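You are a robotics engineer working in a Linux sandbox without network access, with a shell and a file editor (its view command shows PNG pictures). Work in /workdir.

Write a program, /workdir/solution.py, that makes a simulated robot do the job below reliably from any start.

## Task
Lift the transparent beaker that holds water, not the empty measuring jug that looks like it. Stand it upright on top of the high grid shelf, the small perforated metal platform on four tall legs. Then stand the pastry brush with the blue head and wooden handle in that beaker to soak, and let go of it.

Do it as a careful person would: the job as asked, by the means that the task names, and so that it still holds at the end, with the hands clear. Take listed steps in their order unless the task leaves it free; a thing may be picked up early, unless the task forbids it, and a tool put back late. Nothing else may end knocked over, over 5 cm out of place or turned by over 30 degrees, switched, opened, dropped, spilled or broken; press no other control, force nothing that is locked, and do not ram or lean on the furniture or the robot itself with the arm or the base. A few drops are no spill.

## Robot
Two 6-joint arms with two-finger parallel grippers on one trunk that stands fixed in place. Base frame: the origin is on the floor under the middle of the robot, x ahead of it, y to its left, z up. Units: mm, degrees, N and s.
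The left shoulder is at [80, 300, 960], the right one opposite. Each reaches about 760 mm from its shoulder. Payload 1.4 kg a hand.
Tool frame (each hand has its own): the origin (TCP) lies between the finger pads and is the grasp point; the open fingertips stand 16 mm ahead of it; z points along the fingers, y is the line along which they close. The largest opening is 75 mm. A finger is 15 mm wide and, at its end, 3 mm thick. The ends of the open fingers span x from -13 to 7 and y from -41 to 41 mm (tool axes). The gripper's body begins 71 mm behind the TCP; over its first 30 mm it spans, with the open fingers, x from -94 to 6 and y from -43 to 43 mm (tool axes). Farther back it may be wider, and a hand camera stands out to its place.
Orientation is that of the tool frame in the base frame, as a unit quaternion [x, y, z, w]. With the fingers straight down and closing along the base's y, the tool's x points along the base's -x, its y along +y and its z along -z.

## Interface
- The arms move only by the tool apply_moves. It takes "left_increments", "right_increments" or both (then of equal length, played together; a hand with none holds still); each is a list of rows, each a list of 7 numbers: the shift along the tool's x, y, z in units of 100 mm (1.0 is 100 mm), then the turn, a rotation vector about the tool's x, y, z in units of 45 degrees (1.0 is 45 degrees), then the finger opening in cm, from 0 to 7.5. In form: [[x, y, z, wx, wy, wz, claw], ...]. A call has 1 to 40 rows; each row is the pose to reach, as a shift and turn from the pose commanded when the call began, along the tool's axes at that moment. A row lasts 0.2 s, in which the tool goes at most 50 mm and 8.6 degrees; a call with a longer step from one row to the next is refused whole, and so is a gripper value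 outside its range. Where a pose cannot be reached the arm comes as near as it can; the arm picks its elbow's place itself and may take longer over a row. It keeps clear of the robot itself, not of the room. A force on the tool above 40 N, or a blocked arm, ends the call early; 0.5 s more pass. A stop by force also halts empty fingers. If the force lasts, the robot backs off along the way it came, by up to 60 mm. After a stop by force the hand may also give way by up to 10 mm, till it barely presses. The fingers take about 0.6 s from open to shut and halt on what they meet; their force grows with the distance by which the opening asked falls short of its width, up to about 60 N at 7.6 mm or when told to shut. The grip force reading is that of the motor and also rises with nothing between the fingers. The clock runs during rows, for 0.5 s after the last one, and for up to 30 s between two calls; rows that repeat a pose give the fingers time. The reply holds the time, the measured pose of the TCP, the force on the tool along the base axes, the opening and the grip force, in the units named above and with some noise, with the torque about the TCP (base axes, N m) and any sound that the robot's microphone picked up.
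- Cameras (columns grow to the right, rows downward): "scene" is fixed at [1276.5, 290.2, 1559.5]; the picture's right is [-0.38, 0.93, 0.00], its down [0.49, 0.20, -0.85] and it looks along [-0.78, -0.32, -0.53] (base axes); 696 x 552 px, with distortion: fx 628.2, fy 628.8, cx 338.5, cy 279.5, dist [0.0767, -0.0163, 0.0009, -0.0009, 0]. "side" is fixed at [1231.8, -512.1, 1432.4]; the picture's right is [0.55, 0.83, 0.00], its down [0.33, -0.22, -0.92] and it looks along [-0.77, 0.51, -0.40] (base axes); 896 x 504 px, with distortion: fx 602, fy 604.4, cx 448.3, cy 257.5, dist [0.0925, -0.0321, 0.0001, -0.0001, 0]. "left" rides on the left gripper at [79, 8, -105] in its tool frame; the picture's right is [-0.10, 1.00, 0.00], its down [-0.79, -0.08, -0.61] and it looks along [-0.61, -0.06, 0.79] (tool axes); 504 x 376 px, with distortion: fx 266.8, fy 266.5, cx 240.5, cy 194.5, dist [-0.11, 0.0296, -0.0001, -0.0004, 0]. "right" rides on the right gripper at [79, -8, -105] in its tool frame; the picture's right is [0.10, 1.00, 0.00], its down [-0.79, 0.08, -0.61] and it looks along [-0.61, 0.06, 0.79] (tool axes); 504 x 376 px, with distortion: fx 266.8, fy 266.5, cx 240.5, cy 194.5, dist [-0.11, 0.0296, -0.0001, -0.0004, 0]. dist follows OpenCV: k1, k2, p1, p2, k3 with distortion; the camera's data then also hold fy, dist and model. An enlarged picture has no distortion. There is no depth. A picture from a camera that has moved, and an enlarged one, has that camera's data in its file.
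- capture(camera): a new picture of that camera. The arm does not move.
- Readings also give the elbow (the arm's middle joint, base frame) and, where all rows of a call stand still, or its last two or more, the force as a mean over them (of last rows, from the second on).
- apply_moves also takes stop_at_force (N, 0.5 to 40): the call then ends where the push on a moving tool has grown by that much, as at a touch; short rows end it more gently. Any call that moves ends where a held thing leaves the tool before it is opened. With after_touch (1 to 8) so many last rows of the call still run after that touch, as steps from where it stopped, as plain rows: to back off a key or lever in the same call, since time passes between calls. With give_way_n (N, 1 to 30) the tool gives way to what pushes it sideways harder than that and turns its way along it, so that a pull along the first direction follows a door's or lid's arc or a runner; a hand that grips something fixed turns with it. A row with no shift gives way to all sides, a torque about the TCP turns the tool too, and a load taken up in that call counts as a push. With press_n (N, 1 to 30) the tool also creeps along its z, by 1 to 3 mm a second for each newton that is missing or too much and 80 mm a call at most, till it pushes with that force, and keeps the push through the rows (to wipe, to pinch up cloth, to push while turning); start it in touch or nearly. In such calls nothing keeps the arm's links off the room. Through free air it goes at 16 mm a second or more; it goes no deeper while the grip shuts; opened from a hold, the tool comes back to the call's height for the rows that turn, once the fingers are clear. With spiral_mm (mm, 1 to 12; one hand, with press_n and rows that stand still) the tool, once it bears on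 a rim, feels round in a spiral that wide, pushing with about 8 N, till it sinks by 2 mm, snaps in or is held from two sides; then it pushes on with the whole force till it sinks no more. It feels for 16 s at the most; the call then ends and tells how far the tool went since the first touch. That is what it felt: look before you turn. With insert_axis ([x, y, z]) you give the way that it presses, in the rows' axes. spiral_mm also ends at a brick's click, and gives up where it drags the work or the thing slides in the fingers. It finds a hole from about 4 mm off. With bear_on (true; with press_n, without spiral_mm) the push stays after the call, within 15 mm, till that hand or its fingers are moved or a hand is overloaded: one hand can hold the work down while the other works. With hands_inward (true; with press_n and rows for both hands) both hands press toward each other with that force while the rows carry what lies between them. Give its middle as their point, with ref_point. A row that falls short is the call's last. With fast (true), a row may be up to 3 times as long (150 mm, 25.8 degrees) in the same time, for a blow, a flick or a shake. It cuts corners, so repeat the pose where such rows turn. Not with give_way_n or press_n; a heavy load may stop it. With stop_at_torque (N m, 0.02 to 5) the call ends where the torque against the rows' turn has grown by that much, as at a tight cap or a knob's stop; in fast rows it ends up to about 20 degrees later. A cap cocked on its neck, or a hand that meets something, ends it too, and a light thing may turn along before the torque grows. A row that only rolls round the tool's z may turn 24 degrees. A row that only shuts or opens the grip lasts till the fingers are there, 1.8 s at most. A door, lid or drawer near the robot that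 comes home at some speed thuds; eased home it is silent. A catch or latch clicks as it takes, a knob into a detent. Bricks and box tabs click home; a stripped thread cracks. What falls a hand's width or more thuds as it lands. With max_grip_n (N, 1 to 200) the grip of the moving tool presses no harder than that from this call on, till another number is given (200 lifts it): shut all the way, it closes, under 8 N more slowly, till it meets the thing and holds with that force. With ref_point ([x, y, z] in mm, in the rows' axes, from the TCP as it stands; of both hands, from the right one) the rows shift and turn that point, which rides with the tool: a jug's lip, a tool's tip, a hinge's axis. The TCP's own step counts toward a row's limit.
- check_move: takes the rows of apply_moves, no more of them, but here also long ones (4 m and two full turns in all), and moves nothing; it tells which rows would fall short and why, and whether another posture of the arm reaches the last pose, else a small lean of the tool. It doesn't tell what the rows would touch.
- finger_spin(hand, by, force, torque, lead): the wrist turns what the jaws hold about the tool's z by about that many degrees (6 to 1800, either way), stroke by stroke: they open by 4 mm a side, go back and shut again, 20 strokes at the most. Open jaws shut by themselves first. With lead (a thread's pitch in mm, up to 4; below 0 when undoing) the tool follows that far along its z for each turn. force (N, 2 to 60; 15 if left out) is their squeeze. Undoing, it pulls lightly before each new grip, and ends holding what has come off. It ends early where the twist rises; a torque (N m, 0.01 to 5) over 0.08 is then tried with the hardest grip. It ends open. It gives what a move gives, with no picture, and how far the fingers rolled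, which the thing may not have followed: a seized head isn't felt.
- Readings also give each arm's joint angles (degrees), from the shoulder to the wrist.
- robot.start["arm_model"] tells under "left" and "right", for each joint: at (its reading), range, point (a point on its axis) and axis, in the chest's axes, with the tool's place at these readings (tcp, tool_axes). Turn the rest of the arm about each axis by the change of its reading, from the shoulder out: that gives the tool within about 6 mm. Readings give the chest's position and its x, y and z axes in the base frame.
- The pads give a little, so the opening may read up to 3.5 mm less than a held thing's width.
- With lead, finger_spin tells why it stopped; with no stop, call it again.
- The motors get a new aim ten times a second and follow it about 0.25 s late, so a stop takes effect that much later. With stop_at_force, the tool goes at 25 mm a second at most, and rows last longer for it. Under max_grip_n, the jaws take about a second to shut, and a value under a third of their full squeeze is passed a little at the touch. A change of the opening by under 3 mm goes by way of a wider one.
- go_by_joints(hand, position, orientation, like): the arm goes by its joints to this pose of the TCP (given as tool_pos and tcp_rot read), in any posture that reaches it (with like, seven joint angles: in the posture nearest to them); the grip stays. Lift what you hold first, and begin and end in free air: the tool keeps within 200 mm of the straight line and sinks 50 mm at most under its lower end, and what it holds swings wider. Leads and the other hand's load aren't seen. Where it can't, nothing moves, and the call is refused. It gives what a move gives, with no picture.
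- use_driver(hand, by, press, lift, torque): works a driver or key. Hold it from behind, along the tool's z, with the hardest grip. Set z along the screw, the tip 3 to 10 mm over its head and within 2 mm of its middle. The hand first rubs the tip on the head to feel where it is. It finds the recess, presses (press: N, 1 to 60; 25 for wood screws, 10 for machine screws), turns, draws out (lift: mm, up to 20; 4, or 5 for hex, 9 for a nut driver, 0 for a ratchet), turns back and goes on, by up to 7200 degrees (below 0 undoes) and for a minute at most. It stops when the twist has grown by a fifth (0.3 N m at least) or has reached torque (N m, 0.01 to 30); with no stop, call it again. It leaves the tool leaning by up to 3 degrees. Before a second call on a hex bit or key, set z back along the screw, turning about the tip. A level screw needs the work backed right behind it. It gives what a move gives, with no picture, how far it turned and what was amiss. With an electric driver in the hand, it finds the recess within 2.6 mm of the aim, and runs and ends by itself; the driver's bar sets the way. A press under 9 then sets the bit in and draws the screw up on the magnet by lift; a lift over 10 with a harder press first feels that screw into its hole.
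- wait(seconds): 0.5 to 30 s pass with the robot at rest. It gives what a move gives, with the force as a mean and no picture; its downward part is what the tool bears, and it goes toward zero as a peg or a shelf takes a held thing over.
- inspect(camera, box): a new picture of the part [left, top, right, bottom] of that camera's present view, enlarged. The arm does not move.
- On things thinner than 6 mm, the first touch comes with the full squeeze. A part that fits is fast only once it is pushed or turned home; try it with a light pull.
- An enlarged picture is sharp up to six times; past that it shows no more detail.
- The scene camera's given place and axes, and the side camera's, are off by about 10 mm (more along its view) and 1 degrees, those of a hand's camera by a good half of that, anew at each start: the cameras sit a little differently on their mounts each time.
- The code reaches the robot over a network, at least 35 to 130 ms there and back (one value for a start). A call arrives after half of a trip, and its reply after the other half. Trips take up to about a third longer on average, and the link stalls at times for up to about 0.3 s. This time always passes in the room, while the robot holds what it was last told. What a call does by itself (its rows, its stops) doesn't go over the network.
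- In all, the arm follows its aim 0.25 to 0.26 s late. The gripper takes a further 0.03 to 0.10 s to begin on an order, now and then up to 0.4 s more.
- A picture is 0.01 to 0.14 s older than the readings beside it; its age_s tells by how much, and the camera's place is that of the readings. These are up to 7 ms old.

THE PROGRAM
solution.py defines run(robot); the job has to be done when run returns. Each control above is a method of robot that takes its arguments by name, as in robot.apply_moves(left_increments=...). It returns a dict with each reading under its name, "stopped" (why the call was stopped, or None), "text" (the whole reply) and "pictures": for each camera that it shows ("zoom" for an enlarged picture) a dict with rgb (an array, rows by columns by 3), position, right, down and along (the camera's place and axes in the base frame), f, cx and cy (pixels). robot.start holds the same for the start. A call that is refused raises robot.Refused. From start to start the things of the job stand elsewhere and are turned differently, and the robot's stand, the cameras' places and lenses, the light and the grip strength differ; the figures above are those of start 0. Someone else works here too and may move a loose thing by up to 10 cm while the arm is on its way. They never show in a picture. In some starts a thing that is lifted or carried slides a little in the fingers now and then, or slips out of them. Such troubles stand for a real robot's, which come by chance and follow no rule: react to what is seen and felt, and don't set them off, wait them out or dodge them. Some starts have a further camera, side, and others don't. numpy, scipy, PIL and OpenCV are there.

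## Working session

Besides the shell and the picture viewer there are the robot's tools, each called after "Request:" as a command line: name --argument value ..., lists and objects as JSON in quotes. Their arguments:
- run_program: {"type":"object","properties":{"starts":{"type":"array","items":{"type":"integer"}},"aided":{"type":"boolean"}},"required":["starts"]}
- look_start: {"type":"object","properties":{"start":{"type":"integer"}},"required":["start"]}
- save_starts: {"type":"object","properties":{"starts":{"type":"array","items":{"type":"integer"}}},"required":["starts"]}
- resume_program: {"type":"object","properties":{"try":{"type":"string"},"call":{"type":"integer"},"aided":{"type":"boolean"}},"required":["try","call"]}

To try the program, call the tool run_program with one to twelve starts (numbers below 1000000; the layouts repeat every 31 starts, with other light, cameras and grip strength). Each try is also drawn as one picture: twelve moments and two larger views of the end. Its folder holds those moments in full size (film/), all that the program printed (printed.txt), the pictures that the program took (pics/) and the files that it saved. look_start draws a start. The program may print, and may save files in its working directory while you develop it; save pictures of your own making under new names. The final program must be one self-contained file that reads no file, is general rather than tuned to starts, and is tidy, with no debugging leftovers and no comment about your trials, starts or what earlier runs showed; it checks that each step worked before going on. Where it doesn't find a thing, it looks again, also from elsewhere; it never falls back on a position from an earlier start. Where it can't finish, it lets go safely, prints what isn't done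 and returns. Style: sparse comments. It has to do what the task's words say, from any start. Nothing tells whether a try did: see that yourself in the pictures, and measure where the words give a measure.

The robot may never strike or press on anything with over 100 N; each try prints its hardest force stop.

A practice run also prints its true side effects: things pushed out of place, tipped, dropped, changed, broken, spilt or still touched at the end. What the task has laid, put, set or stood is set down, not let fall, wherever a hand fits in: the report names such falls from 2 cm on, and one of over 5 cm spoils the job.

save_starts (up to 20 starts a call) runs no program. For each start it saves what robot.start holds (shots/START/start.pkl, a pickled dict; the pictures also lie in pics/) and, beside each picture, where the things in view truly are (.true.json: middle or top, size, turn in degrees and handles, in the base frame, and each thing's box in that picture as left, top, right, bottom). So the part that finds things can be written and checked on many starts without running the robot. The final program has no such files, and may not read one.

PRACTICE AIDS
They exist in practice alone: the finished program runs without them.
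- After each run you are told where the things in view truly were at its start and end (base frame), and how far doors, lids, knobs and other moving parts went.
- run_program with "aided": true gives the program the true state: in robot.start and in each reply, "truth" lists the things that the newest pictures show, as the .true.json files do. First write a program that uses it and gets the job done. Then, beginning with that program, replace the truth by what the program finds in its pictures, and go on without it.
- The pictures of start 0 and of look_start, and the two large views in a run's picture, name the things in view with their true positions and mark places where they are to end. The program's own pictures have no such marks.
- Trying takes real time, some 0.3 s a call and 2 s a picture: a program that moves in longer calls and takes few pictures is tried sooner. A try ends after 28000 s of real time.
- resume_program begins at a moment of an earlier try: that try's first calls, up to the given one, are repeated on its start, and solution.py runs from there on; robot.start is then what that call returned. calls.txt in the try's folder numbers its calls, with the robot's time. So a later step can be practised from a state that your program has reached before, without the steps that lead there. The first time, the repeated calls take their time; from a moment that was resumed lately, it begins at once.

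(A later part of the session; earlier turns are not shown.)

View /workdir/tmp/m.png

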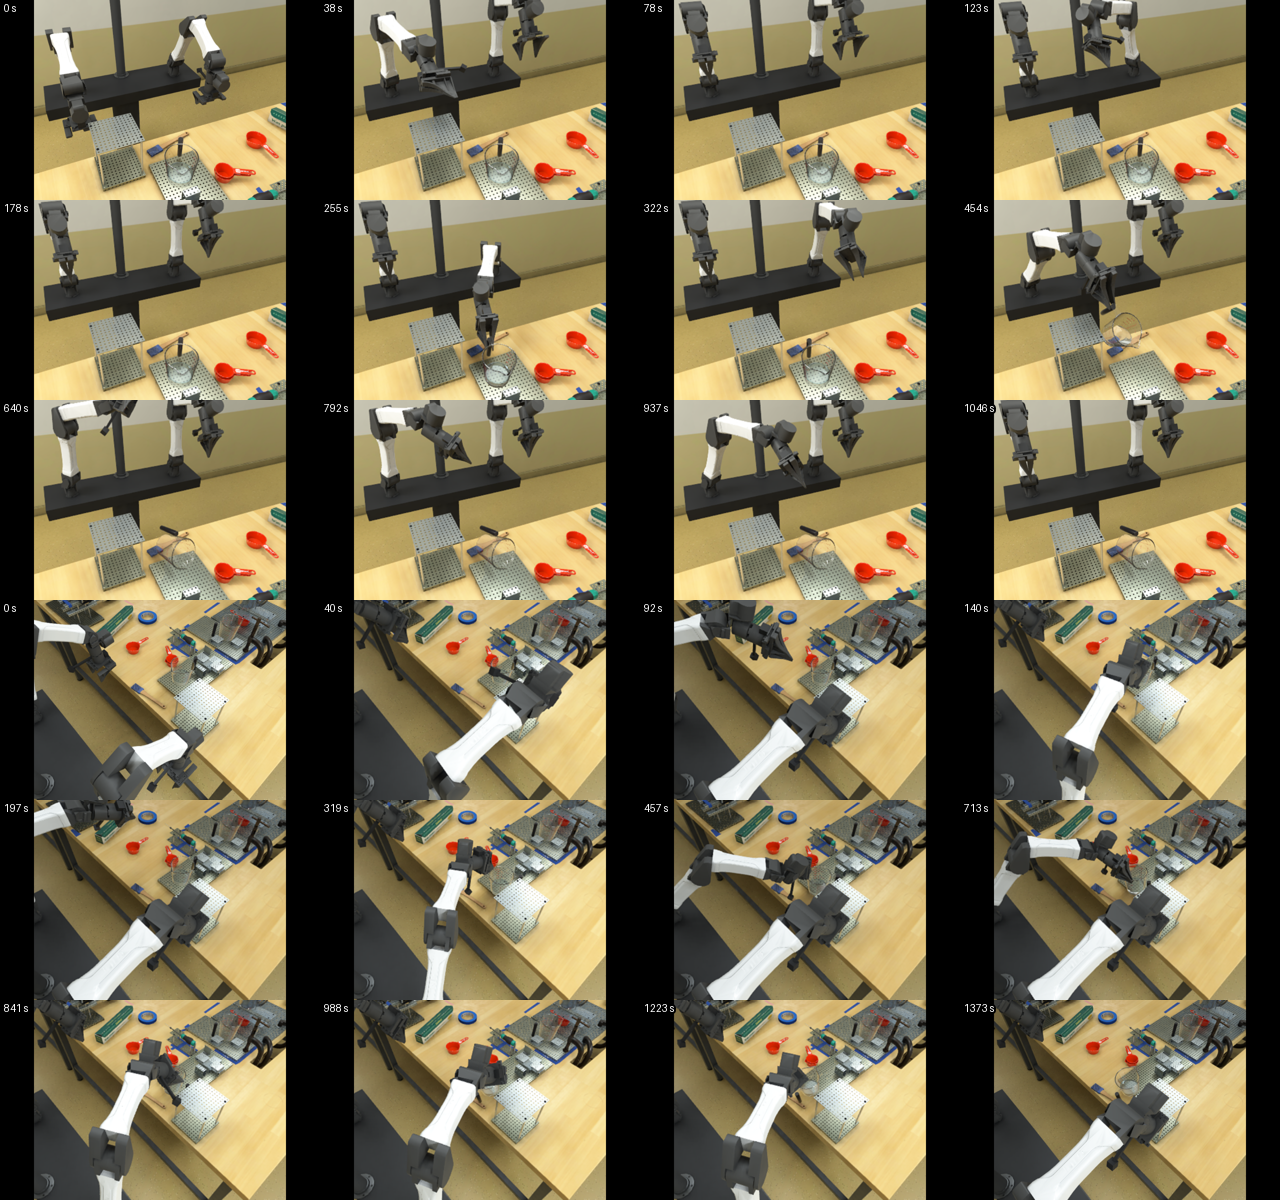

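```bash
cd /workdir && cat src/k_beaker.py
```

```text
# ---------------------------------------------------------------- moving the beaker

FIRM = 4.  # the least merit of a grip that may carry the beaker to the shelf
SURE = 6.5  # a grip on the handle with this score needs no better
EMPTY = 1.2  # fingers that shut below this hold nothing
HIGH, LOW = 55., 9.  # how far the beaker hovers over the shelf, and over the ground while it is shifted


def handle_grips(turns=np.arange(-97.5, 98, 7.5), pitches=(5, 10, 15, 20, 25, 30), heights=(62, 70, 76)):
    turn, pitch, height = combos(turns, pitches, heights)
    p, R = np.c_[0 * height - Beaker.HANDLE, 0 * height, height], tool_rot(turn, pitch)
    tool = tool_balls('right', 34.)
    P = p[:, None] + tool[:, :3] @ inverse(R)
    gap = np.minimum(Beaker.from_wall(P) - 4, Beaker.from_bridge(P)) - tool[:, 3]
    ok = (gap[:, :FINGERS].min(1) > 0) & (gap[:, FINGERS:].min(1) > 6)
    # Only a grip square to the handle is firm enough to count as sure.
    merit = np.interp(np.abs(turn), [0, 15, 23, 30, 98], [10, 9, 8, 6.3, 5.5])
    merit -= np.abs(pitch - 18) / 20 + np.abs(height - 70) / 16
    return SimpleNamespace(p=p[ok], R=R[ok], merit=merit[ok], back=(12 * UP - 65 * heading(turn))[ok], ready=R[ok],
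                           opening=np.full(ok.sum(), 34.))


def rim_grips():
    """One finger dips inside and the two pinch the wall; a flatter hand and a nearer spot save reach."""
    place, way, pitch, ahead = combos(np.arange(0, 360, 5), [-1, 1], np.r_[7, 10:26:2.5, 30], [17, 11, 5])
    along, depth = heading(place + 90 * way), np.minimum(42 * np.tan(np.radians(pitch)), 23)[:, None]
    R = spin(heading(place + 90), 6.2) @ tool_rot(place + 90 * way, pitch)
    p = ring(55.3 - (42 - ahead[:, None]) ** 2 / 216, Beaker.HEIGHT - depth, place)
    p += ahead[:, None] * along - R @ [6, 0, 16]
    tool = tool_balls('right', 24.)
    P = p[:, None] + tool[:, :3] @ inverse(R)
    gap = np.min([Beaker.from_spout(P), Beaker.from_bridge(P), Beaker.from_handle(P)], 0) - tool[:, 3]
    ok = (gap.min(1) > 3) & ((Beaker.from_wall(P) - tool[:, 3])[:, FINGERS:].min(1) > 6)
    merit = np.interp(pitch, [7, 15, 20, 25, 30], [0, 3.5, 5, 6, 6.3]) - np.maximum(8 - gap.min(1), 0) / 10
    merit = np.where(ahead < 17, np.minimum(merit, FIRM) - (17 - ahead) / 7, merit)
    return SimpleNamespace(p=p[ok], R=R[ok], merit=merit[ok], back=((depth + 20) * UP - 28 * along)[ok],
                           ready=tool_rot(place + 90 * way, pitch / 3)[ok], opening=np.full(ok.sum(), 24.))


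def by_handle(grip):
    return Beaker.from_handle(grip.p) < 0


def comfort(scene, arm, p, R, opening, but=None):
    """Rates poses by their room to joint limits and obstacles: 0 is ample, -inf is not possible."""
    q, free = arm.solve(p, R)
    out, ok = np.full(free.shape, -np.inf), free > 0
    gap = scene.gaps(arm, q[ok], opening, None, but, alone=True).min(-1)
    out[ok] = np.where(gap > 7, np.minimum(gap - 20, 0) / 13 + np.minimum(free[ok] - 10, 0) / 10, -np.inf)
    return out


def ranked_grips(scene):
    """The grips that can be taken on the beaker, the best first."""
    beaker, found = scene.beaker, []
    for arm in scene.arms:
        for kind in (handle_grips(), rim_grips()):
            ease = [comfort(scene, arm, beaker.at(p), beaker.R @ R, kind.opening[0], but=beaker)
                    for p, R in ((kind.p, kind.R), (kind.p + kind.back, kind.ready))]
            kind.score = kind.merit + np.min(ease, 0)
            found += rows(kind, np.flatnonzero(kind.score > -np.inf), arm=arm)
    return sorted(found, key=lambda grip: -grip.score)


def stands(scene, grip, feet, turns, hover):
    """Rates places where this grip could set the beaker down and leave it."""
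    R = spin(UP, turns)
    return np.min([comfort(scene, grip.arm, feet + R @ (grip.p + step), R @ grip.R, grip.opening, but=scene.beaker)
                   for step in (0 * UP, hover * UP, grip.back)], 0)


def shelf_stand(scene, grip):
    turns, nearer = combos(np.arange(0, 360, 5), [0, 12])
    feet = scene.shelf.p + nearer[:, None] * heading(bearing(BASE[grip.arm.hand] - scene.shelf.p))
    ease = stands(scene, grip, feet, turns, HIGH) - nearer / 8
    swing = np.abs(grip.arm.solve(feet + spin(UP, turns) @ grip.p, spin(UP, turns) @ grip.R)[0][:, 4])
    k = np.argmax(ease - swing / 100)
    return Beaker(feet[k], spin(UP, turns[k])), ease[k]


def plan_shelving(scene, grips):
    """The best firm grip together with a stand on the shelf."""
    best = SimpleNamespace(score=-np.inf)
    for arm in scene.arms:
        for grip in [grip for grip in grips if grip.arm is arm and grip.merit >= FIRM][:120]:
            if grip.score > best.score:
                stand, ease = shelf_stand(scene, grip)
                if grip.score + ease > best.score:
                    best = SimpleNamespace(grip=grip, stand=stand, lift=HIGH, score=grip.score + ease)
    return best


def prospects(scene, feet, turns):
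    """Rates stands by the best grip on the handle from there to the shelf, or by how far they are from one."""
    kind, best = handle_grips([-15, 0, 15], [20], [70]), np.full(len(feet), -np.inf)
    for arm in scene.arms:
        for grip in rows(kind, range(len(kind.p)), arm=arm):
            worth = grip.merit + shelf_stand(scene, grip)[1]
            if worth > SURE:
                best = np.maximum(best, worth + stands(scene, grip, feet, turns, 30))
    good = best > SURE + .5
    to_turn = np.abs(wrap(turns[:, None] - turns[good])).min(1, initial=180)
    far = length(feet - min(BASE.values(), key=lambda base: length(base - scene.shelf.p)))
    return np.where(good, np.minimum(best, 9), SURE - 1 - to_turn / 30 - np.maximum(far - 670, 0) / 25)


def plan_shift(scene, grips):
    """A grip, and a stand nearby that brings the handle into reach, or nearer to it."""
    beaker, best = scene.beaker, SimpleNamespace(score=-np.inf)
    x, y, turn = combos(np.arange(-96, 25, 12), np.arange(-60, 61, 15), np.arange(-165, 166, 15))
    shift, now = np.c_[x, y, 0 * x], bearing(beaker.R[:, 0])
    levels = scene.table() + np.array([0, PLATE_THICK, PLATE_THICK + SHELF_RISE])
    foot = np.r_[beaker.p[:2], levels[np.abs(levels - beaker.p[2]).argmin()]]
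    ok = scene.from_fixtures(foot + shift[:, None] + ring(38, -2, np.arange(0, 360, 45))).max(1) < 0
    ok &= foot[0] + x > scene.shelf.p[0] - 30  # stay well over the table
    ok |= length(shift) == 0
    for share in (.33, .67, 1):
        P = Beaker.BALLS[:, :3] @ inverse(spin(UP, now + share * turn)) + (foot + share * shift + 30 * UP)[:, None]
        ok &= (scene.from_fixtures(P) - Beaker.BALLS[:, 3]).min(1) > 22 * share
    shift, turn = shift[ok], turn[ok]
    worth = prospects(scene, beaker.p + np.r_[shift, [0 * UP]], now + np.r_[turn, 0])
    gain = worth[:-1] - min(worth[-1], SURE) - length(shift) / 200 - np.abs(turn) / 300
    shift, turn, gain = shift[gain > .2], turn[gain > .2], gain[gain > .2]
    kinds = np.array([np.r_[grip.R[:, 2], grip.p / 100, grip.arm is scene.arms[0]] for grip in grips]).reshape(-1, 7)
    for k in distinct(kinds, np.array([grip.score for grip in grips]), .16, 40) if len(gain) else ():
        grip = grips[k]
        score = gain + min(grip.score - FIRM, 0) / 2.5
        score += np.min([stands(scene, grip, beaker.p + share * shift, now + share * turn, 15) for share in (.5, 1)], 0)
        j = score.argmax()
        if score[j] > best.score:
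            stand = Beaker(beaker.p + shift[j], spin(UP, now + turn[j]))
            best = SimpleNamespace(grip=grip, stand=stand, lift=LOW, score=score[j])
    return best


def plan_move(scene, tried):
    """The beaker goes up by its handle; till that is in reach, it is shifted and turned by its rim."""
    grips = ranked_grips(scene)
    direct = plan_shelving(scene, grips)
    if direct.score < SURE and (tried < 10 or direct.score == -np.inf):
        shift = plan_shift(scene, grips)
        if shift.score > -np.inf:
            return shift
    if direct.score == -np.inf:
        raise Trouble('the beaker is out of reach')
    return direct


def find_beaker(scene, near, views=()):
    def search(views):
        return search_beaker(views, feet)

    scene.former, scene.beaker, feet = scene.beaker, None, ground(scene, 3, shelf=scene.been_high)
    found = find(scene, search, beaker_match, near, views, scene.former, proof=shows_water)
    scene.beaker, scene.former = found or scene.former, None
    if found is None:
        raise Trouble('the beaker of water was not found')


def survey_footing(scene):
    """Looks down at the plate under the beaker if its edges are not known that far."""
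    for arm in scene.arms:
        if scene.from_fixtures(scene.beaker.at(ring(32, -6, np.arange(0, 360, 45)))).max() > 0:
            scene.view_from(arm, scene.beaker.p + patch(90), steep=(50, 85), earlier=scene.views[-3:])


def on_shelf(scene):
    off = np.abs((scene.beaker.p - scene.shelf.p) @ scene.shelf.R)
    return off[2] < 10 and off[:2].max() < SHELF_HALF - Beaker.FOOT - 3


def sight_beaker(scene, grip):
    """The standing beaker as the camera of the hand that goes for it sees it."""
    view = scene.look(grip.arm)

    def rate(p, R):
        return beaker_match(view, p, R, 1.5)

    seen = refine(rate, scene.beaker, [3, 3, 3], [0, 0, 1.5], grip.p)
    handle, in_sight = handle_match(view, seen.p[None], seen.R[None])[:, 0]
    scene.note('sight', view, seen, rate, handle, in_sight)
    scene.beaker = seen
    if seen.rated(rate) < .22 or by_handle(grip) and handle < .6 * in_sight - .1:
        scene.beaker = None
        raise Trouble('the beaker is no longer where it was seen')


def hand_poses(grip, states):
    """Where the hand is for upright beakers given as x, y, z and turn."""
    R = spin(UP, states[..., 3])
    return states[..., :3] + R @ grip.p, R @ grip.R


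def beaker_way(scene, grip, stand, lift):
    """From where the beaker stands: up, across to that height above the new stand, and down."""
    arm, source = grip.arm, scene.beaker
    held = source.seen_from(source.at(grip.p), source.R @ grip.R)

    def gaps(states):
        q, free = arm.solve(*hand_poses(grip, states))
        return *scene.clearances(arm, q, 10., held, source).min(-1), 16 + 8 * free

    start = np.r_[source.p, bearing(source.R[:, 0])]
    end = np.r_[stand.p, start[3] + wrap(bearing(stand.R[:, 0]) - start[3])]
    raised = start + np.r_[min(lift, 30) * (UP + .3 * heading(bearing(BASE[arm.hand] - source.p))), 0]
    way = scene.route(raised, end + [0, 0, lift, 0], np.array([70., 70, 70 if lift == HIGH else 2, 25]), gaps,
                      (55, 40, 25, 12) if lift == HIGH else (8, 0))
    if way is None:
        raise Trouble('no free way for the beaker')
    return np.r_[[start], way, [end]]


def sight_held(scene, grip):
    """The beaker as it now hangs, or None; where the hand's own camera leaves doubt, the other one helps."""
    arm, views = grip.arm, [scene.look(grip.arm)]
    for more in (True, True, False) if by_handle(grip) else (False,):
        expected = arm.held.carried(*arm.pose())
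        seen = search_hanging(views, expected, *arm.pose(), by_handle(grip))
        sure = ratings(hanging_match, views, seen).max() > (.5 if by_handle(grip) else .25)
        scene.note('hang', views, expected, seen)
        if sure or not more:
            break
        view = scene.view_from(arm.other, expected.at(Beaker.MARKS), (240, 400), (10, 60), views[1:])
        views += [view] if view else []
    with reported():
        scene.park(arm.other)
    if not sure:
        return None
    arm.held = seen.seen_from(*arm.pose())
    return seen


def holds_well(scene, grip):
    seen = sight_held(scene, grip)
    return seen and ((grip.arm.pose()[0] - seen.p) @ seen.R - grip.p)[2] < 9 and angle(seen.R[:, 2], UP) < 11


def righted(scene, grip, state):
    """The hand's pose that brings the beaker, as it now hangs, to its stand, as upright as the arm can."""
    arm, seen = grip.arm, sight_held(scene, grip)
    if seen is None:
        return hand_poses(grip, state)
    share, yaw = combos(np.linspace(0, 1, 6), np.arange(-30, 31, 5))
    turn = spin(UP, yaw) @ rotv(np.outer(share, np.cross(seen.R[:, 2], UP)))
    low, (p, R) = Beaker.FOOT * length((turn @ seen.R)[:, :2, 2]), arm.pose()
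    p, R = state[:3] + np.outer(low, UP) + turn @ (p - seen.p), turn @ R
    ease = np.min([comfort(scene, arm, p + up * UP, R, arm.opening) for up in (0, 20)], 0) - low / 2 - np.abs(yaw) / 10
    return (p[ease.argmax()], R[ease.argmax()]) if ease.max() > -np.inf else hand_poses(grip, state)


def set_down(scene, grip, state):
    """Lowers the beaker till its stand bears it, and lets go."""
    arm = grip.arm
    height = max((arm.pose()[0] - hand_poses(grip, state)[0])[2], 0)
    p, R = righted(scene, grip, state)
    with reported():
        arm.line(p + height * UP, R, .3)
    scene.note('hover')
    for pose in (p, R), (p, R), hand_poses(grip, state):
        if arm.opening < EMPTY:
            raise Trouble('the beaker left the fingers')
        with reported():
            arm.line(*pose, .15)
            break
    p, R = pose
    scene.beaker = Beaker(state[:3], spin(UP, bearing(R @ arm.held.R[:, 0])))
    arm.held, arm.trim = None, np.zeros(6)
    arm.line(p - 4 * UP, R, .05)
    arm.ease()
    scene.note('borne')
    arm.grip(grip.opening)


def carry(scene, grip, way, high):
    """Takes the gripped beaker along the way in short legs; if the hold fails early on the way up, it goes back."""
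    arm, opening = grip.arm, grip.arm.opening
    play = 1. if by_handle(grip) else max(.4 * opening, 1.5)
    legs = [np.linspace(a, b, int(length(b - a) / 70) + 2)[1:] for a, b in zip(way[1:-2], way[2:-1])]
    states, passed = np.concatenate([way[:2]] + legs), 0
    try:
        for passed, (a, b) in enumerate(zip(states, states[1:])):
            scene.been_high |= b[2] > scene.shelf.p[2]
            arm.follow(*hand_poses(grip, np.linspace(a, b, 30)), .5 if passed else .2)
            if not passed:
                arm.settle(*hand_poses(grip, b), 4.)
                scene.note('raised')
            slid = abs(arm.opening - opening) > play
            if high and (slid or not (passed or holds_well(scene, grip))):
                if passed < len(states) / 2:
                    raise Trouble('the beaker is not held well')
                states[passed + 2:, 2] = np.maximum(states[passed + 2:, 2], way[-2, 2] + 20)  # it may hang lower now
        arm.settle(*hand_poses(grip, states[-1]), 3.)
    except Trouble:
        if arm.opening >= EMPTY:
            for state in states[1:passed + 1][::-1]:
                with reported():
                    arm.line(*hand_poses(grip, state), .4)
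            set_down(scene, grip, way[0])
        raise
    set_down(scene, grip, way[-1])


def move_beaker(scene, grip, stand, lift):
    arm = grip.arm

    def pose(share=0.):
        return scene.beaker.at(grip.p + share * grip.back), scene.beaker.R @ (grip.ready if share == 1 else grip.R)

    scene.park(arm.other)
    arm.grip(grip.opening)
    scene.travel(arm, arm.solve(*pose(1))[0])
    arm.settle(*pose(1), 2.)
    sight_beaker(scene, grip)
    try:
        arm.line(*pose(.1), .3)
        arm.settle(*pose())
        sight_beaker(scene, grip)
        # The deeper the pads sit on the round wall, the farther it wedges them apart.
        for least in (5.5, 5., 4.5) if lift == HIGH else (4.5, 3.5, 2.):
            arm.grip(grip.opening)
            arm.settle(*pose())
            arm.grip(0.)
            scene.note('shut')
            if arm.opening > least:
                break
            scene.beaker.p -= 2.5 * UP
        if not least < arm.opening < grip.opening - 9:
            raise Trouble('the fingers did not get the beaker')
        way = beaker_way(scene, grip, stand, lift)
        arm.held, scene.beaker = scene.beaker.seen_from(*pose()), None
        carry(scene, grip, way, lift == HIGH)
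    finally:
        arm.held = None
        arm.grip(grip.opening)
        p, R = arm.pose()
        arm.line(p + spin(UP, bearing(R[:, 1]) - bearing(grip.R[:, 1])) @ grip.back, R, .3)


def shelve_beaker(scene, views=()):
    near = np.array([700., 0.])
    for tried in range(15):
        find_beaker(scene, near, views)
        scene.note('found')
        if on_shelf(scene):
            return
        survey_footing(scene)
        plan = plan_move(scene, tried)
        near, views = scene.beaker.p, ()
        scene.note('plan', plan.grip, plan.stand)
        with reported():
            move_beaker(scene, plan.grip, plan.stand, plan.lift)
    raise Trouble('the beaker could not be put on the shelf')
```

```bash
cd /workdir && cat src/d_arm.py && cat src/x_run.py
```

```text
# ---------------------------------------------------------------- one arm

# What the readings leave out: joint offsets, base shift, base tilt, camera shift, camera turn, joint softness.
USUAL = np.array([.15, -.3, .3, 0, 0, 0, 1.3, -1.6, -2, 0, -.9, 0, 0, 1, -.1, -.3, 0, .85, .9, .7, 1.35])
SPREAD = np.array([.45, .5, .4, 3.3, 2, 2.8, 2.5, 3.2, 1.6, .3, .5, .8, .5, .7, .45, .3, .4, .25, .25, .25, .5])
REST = np.array([0., 26.6, 93.2, 60., 0., 0.])
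SAG = np.array([0., .06, .06, .35, .35, .35])  # degrees per N m that the readings do not show
GIVE = np.array([0., .66, .66, 3.8, 3.8, 3.8])  # degrees per N m of load that they do show
DRAG = np.array([.22, .68, .38, .38, .28, .28])  # degrees by which friction holds a joint back
NO_LOAD = (0., (0., 0., 0.))


class Arm:
    """Moves one arm. Poses and angles are the true ones, unless they are called read."""

    def __init__(self, robot, hand):
        self.robot, self.hand, self.errors = robot, hand, USUAL.copy()
        self.claw, self.held, self.known, self.other = 75., None, False, None
        self.take(robot.start)
        self.forget()
        self.aim = self.read
        p, R = fk(hand, self.read)
        self.lens = View(robot.start['pictures'][hand])
        self.lens.p, self.lens.R = (self.lens.p - p) @ R, R.T @ self.lens.R
        self.lens.p = self.lens.p + fit_mount(self.lens, hand)

    def take(self, reply):
        R = Rotation.from_quat(reply[self.hand + '_tcp_rot']).as_matrix()
        self.read = ik(self.hand, np.array(reply[self.hand + '_tool_pos'], float), R)
        self.opening = reply[self.hand + '_opening']

    def load(self):
        return (self.held.KG, self.held.at(self.held.MIDDLE)) if self.held else NO_LOAD

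    def stand(self, x):
        slip = fk(self.hand, REST + np.r_[0, 0, 0, x[3:6]])[0] - fk(self.hand, REST)[0]
        return BASE[self.hand] + x[6:9] - slip, rotv(np.radians([x[9], x[10], 0]))

    def bend(self, q, x, load):
        return x[:6] + SAG * torques(self.hand, q, *load) * np.r_[1, x[17:21], 1]

    def true(self, read, x, load):
        p, R = fk(self.hand, read + self.bend(read, x, load))
        origin, tilt = self.stand(x)
        return origin + (p - BASE[self.hand]) @ tilt.T, tilt @ R

    def camera(self, p, R, x):
        return p + R @ (self.lens.p + x[11:14]), R @ rotv(np.radians(x[14:17])) @ self.lens.R

    def as_read(self, p, R, **limit):
        origin, tilt = self.stand(self.errors)
        q = ik(self.hand, BASE[self.hand] + (p - origin) @ tilt, tilt.T @ R, **limit)
        return q - self.bend(q, self.errors, self.load())

    def pose(self):
        return self.true(self.read, self.errors, self.load())

    def joints(self):
        return ik(self.hand, *self.pose())

    def solve(self, p, R):
        """Joint angles for a pose, and the degrees that they keep from the limits."""
        q = ik(self.hand, p, R)
        return q, np.minimum(slack(q), slack(self.as_read(p, R)))

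    def increments(self, aims):
        (p0, R0), (p, R) = fk(self.hand, self.aim), fk(self.hand, aims)
        steps = np.c_[(p - p0) @ R0 / 100, logm(R0.T @ R) / (np.pi / 4), np.full(len(aims), self.claw / 10)]
        return {self.hand + '_increments': steps.tolist()}

    def send(self, aims, **options):
        try:
            reply = self.robot.apply_moves(**self.increments(aims), **options)
        except self.robot.Refused as refusal:
            raise Trouble(f'a move of the {self.hand} arm was refused: {refusal}') from None
        self.aim = aims[-1]
        for arm in (self, self.other):
            arm.take(reply)
            if reply['stopped']:
                arm.forget()
                arm.aim = arm.read
        if reply['stopped']:
            raise Trouble(f'the {self.hand} arm was stopped: {reply["stopped"]}')
        if 'out of reach' in reply['text']:
            self.stray()

    def forget(self):
        self.trim, self.way, self.want = np.zeros(6), np.zeros(6), self.read

    def stray(self):
        """Gives a move up, and takes the robot's command to be what holds the arm where it is."""
        self.forget()
        self.aim = self.read + self.lead(self.read, self.way)
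        raise Trouble(f'the {self.hand} arm is off its way')

    def lead(self, read, way):
        """How far ahead of a posture the motors must aim to hold it."""
        return self.trim + DRAG * way - GIVE * torques(self.hand, read, *self.load(), 0 * LINK_KG)

    def play(self, reads):
        aims, way, extra = [], self.way, self.aim - self.want - self.lead(self.want, self.way)
        for k, (last, read) in enumerate(zip([self.want, *reads], reads)):
            way = np.clip(way + np.clip((read - last) / .08, -1, 1), -1, 1)
            aims.append(read + self.lead(read, way) + extra * max(0, 1 - (k + 1) / min(6, len(reads) - 2)))
        if isinstance(self.held, Beaker):
            # An aim that ends far above the hand counts as a blocked arm, so at rest friction bears part of the load.
            aims += [aims[-1]] * 2 + [reads[-1] + self.lead(reads[-1], np.maximum(way, [-1, .8, .8, .8, -1, -1]))] * 2
        if 'fall short' in self.robot.check_move(**self.increments(np.array(aims)))['text']:
            raise Trouble(f'the {self.hand} arm cannot reach a pose')
        self.way, self.want = way, reads[-1]
        self.send(np.array(aims))

    def follow(self, p, R, speed=1.):
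        """Goes smoothly through closely spaced poses, the first of which is about the present one."""
        read = self.as_read(p, R, straightest=Q_LOW[2])
        read += (self.want - read[0]) * np.linspace(1, 0, len(read))[:, None]
        lag = np.abs(np.diff(ik(self.hand, p, R) - read, axis=0)).max(1)
        p, R = fk(self.hand, read)
        times = np.max([np.abs(np.diff(read, axis=0)).max(1) / 20, length(np.diff(p, axis=0)) / 100, lag / 3,
                        np.degrees(length(logm(inverse(R[:-1]) @ R[1:]))) / 17], 0) / speed + 1e-4
        clock = np.r_[0, np.cumsum(times)]
        parts = int(clock[-1] / 4.2) + 1
        for k in range(parts):
            u = np.linspace(0, 1, int(7.5 * clock[-1] / parts) + 3)[1:]
            u = np.r_[u, [1] * (3 if k == parts - 1 else 0)]
            when = (k + u * u * (3 - 2 * u)) * clock[-1] / parts
            self.play(np.stack([np.interp(when, clock, joint) for joint in read.T], 1))

    def line(self, p, R, speed=.5):
        self.follow(*between(*self.pose(), p, R), speed)

    def settle(self, p, R, within=1.):
        """Takes out the error at which the soft joints come to rest."""
        goal = self.as_read(p, R, straightest=Q_LOW[2])
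        if np.abs(goal - self.want).max() > 1.5:
            self.line(p, R, .2)
        for _ in range(5):
            now, turned = self.pose()
            if length(now - p) < within and np.degrees(length(logm(turned.T @ R))) < .6 * within:
                break
            short = self.want - self.read
            self.way = np.clip(self.way + short / .15, -1, 1)
            self.trim = self.trim + .8 * short
            self.trim /= max(np.abs(self.trim).max() / 3, 1)
            self.play(np.array([goal] * 5))
        if length(self.pose()[0] - p) > 8 + 2 * within:
            raise Trouble(f'the {self.hand} hand is held back')

    def ease(self):
        """Stops pressing on what the hand has met."""
        self.forget()
        self.play(np.array([self.read] * 6))

    def grip(self, opening, force=200.):
        self.claw = opening
        self.send(np.array([self.aim] * 7), max_grip_n=force)


def between(p0, R0, p1, R1, count=30):
    t = np.linspace(0, 1, count)[:, None]
    return p0 + t * (p1 - p0), R0 @ rotv(t * logm(R0.T @ R1))


# ---------------------------------------------------------------- the job

def retire(scene):
    """Lays the brush down if it is still held, and takes the hands away."""
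    for arm in scene.arms:
        with reported():
            if arm.held and arm.opening >= EMPTY:
                lay_down(scene, arm)
            scene.park(arm)


def run(robot):
    scene, undone = Scene(robot), ['standing the beaker on the shelf', 'standing the brush in the beaker']
    try:
        find_shelf(scene)
        for arm in scene.arms[::-1]:
            learn_arm(scene, arm)
        scene.note('surveyed')
        shelve_beaker(scene, scene.views)
        undone.pop(0)
        soak_brush(scene)
        print('Done: the brush soaks in the beaker on the shelf.')
    except (Trouble, robot.Refused) as trouble:
        print(f'Not done: {" and ".join(undone)}, because {trouble}.')
    finally:
        retire(scene)
```

```bash
cd /workdir && ls runs/056_start316 runs/056_start316/film && cat runs/056_start316/printed.txt && sed -n '190,300p' runs/056_start316/calls.txt | cut -c1-220
```

```text
runs/056_start316:
calls.txt
film
film.png
pics
printed.txt
solution.py

runs/056_start316/film:
00_0s.png
01_38s.png
02_78s.png
03_123s.png
04_178s.png
05_255s.png
06_322s.png
07_454s.png
08_640s.png
09_792s.png
10_937s.png
11_1046s.png
the right arm was stopped: stopped in row 38 (right hand): the arm was blocked; the commanded pose is now the measured one
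the right arm was stopped: stopped in row 33 (right hand): the arm was blocked; the commanded pose is now the measured one
Not done: standing the beaker on the shelf and standing the brush in the beaker, because the beaker of water was not found.
190 393.9 s wait
191 394.0 s capture
192 394.8 s check_move
193 398.7 s apply_moves
194 398.8 s check_move
195 403.1 s apply_moves
196 403.2 s check_move
197 408.8 s apply_moves
198 408.8 s check_move
199 414.7 s apply_moves
200 414.8 s check_move
201 419.1 s apply_moves
202 419.2 s check_move
203 423.1 s apply_moves
204 423.2 s check_move
205 425.6 s apply_moves
206 425.6 s check_move
207 428.0 s apply_moves
208 428.0 s check_move
209 430.4 s apply_moves
210 430.4 s check_move
211 432.8 s apply_moves
212 432.9 s check_move
213 435.2 s apply_moves
214 435.3 s check_move
215 441.2 s apply_moves
216 441.3 s check_move
217 447.3 s apply_moves
218 447.3 s check_move
219 453.9 s apply_moves
220 454.0 s check_move
221 461.3 s apply_moves
222 461.4 s check_move
223 466.8 s apply_moves
224 466.8 s check_move
225 471.4 s apply_moves
226 473.4 s wait
227 473.5 s capture
228 474.2 s check_move
229 481.3 s apply_moves
230 481.4 s check_move
231 488.5 s apply_moves
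232 488.6 s check_move
233 495.8 s apply_moves
234 495.8 s check_move
235 503.0 s apply_moves
236 503.1 s check_move
237 510.2 s apply_moves
238 510.3 s check_move
239 518.0 s apply_moves
240 518.1 s check_move
241 525.7 s apply_moves
242 525.7 s check_move
243 534.4 s apply_moves
244 534.4 s check_move
245 540.4 s apply_moves
246 540.5 s check_move
247 547.0 s apply_moves
248 547.1 s check_move
249 554.3 s apply_moves
250 554.3 s check_move
251 561.5 s apply_moves
252 561.5 s check_move
253 568.7 s apply_moves
254 568.8 s check_move
255 575.9 s apply_moves
256 576.0 s check_move
257 583.2 s apply_moves
258 583.2 s check_move
259 590.4 s apply_moves
260 590.4 s check_move
261 597.6 s apply_moves
262 597.7 s check_move
263 605.3 s apply_moves
264 607.5 s apply_moves
265 607.5 s check_move
266 612.5 s apply_moves
267 612.6 s check_move
268 618.1 s apply_moves
269 618.3 s check_move
270 623.1 s apply_moves
271 623.1 s check_move
272 629.5 s apply_moves
273 631.8 s apply_moves
274 632.9 s wait
275 633.0 s capture
276 633.6 s check_move
277 639.8 s apply_moves
278 639.8 s check_move
279 644.6 s apply_moves
280 644.6 s check_move
281 650.0 s apply_moves
282 650.2 s check_move
283 656.3 s apply_moves
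284 657.4 s wait
285 657.4 s capture
286 658.8 s check_move
287 664.8 s apply_moves
288 665.1 s check_move
289 669.8 s apply_moves
290 669.9 s check_move
291 674.2 s apply_moves
292 674.3 s check_move
293 678.7 s apply_moves
294 679.7 s wait
295 679.8 s capture
296 681.2 s check_move
297 685.4 s apply_moves
298 685.5 s check_move
299 690.0 s apply_moves
300 690.1 s check_move
```

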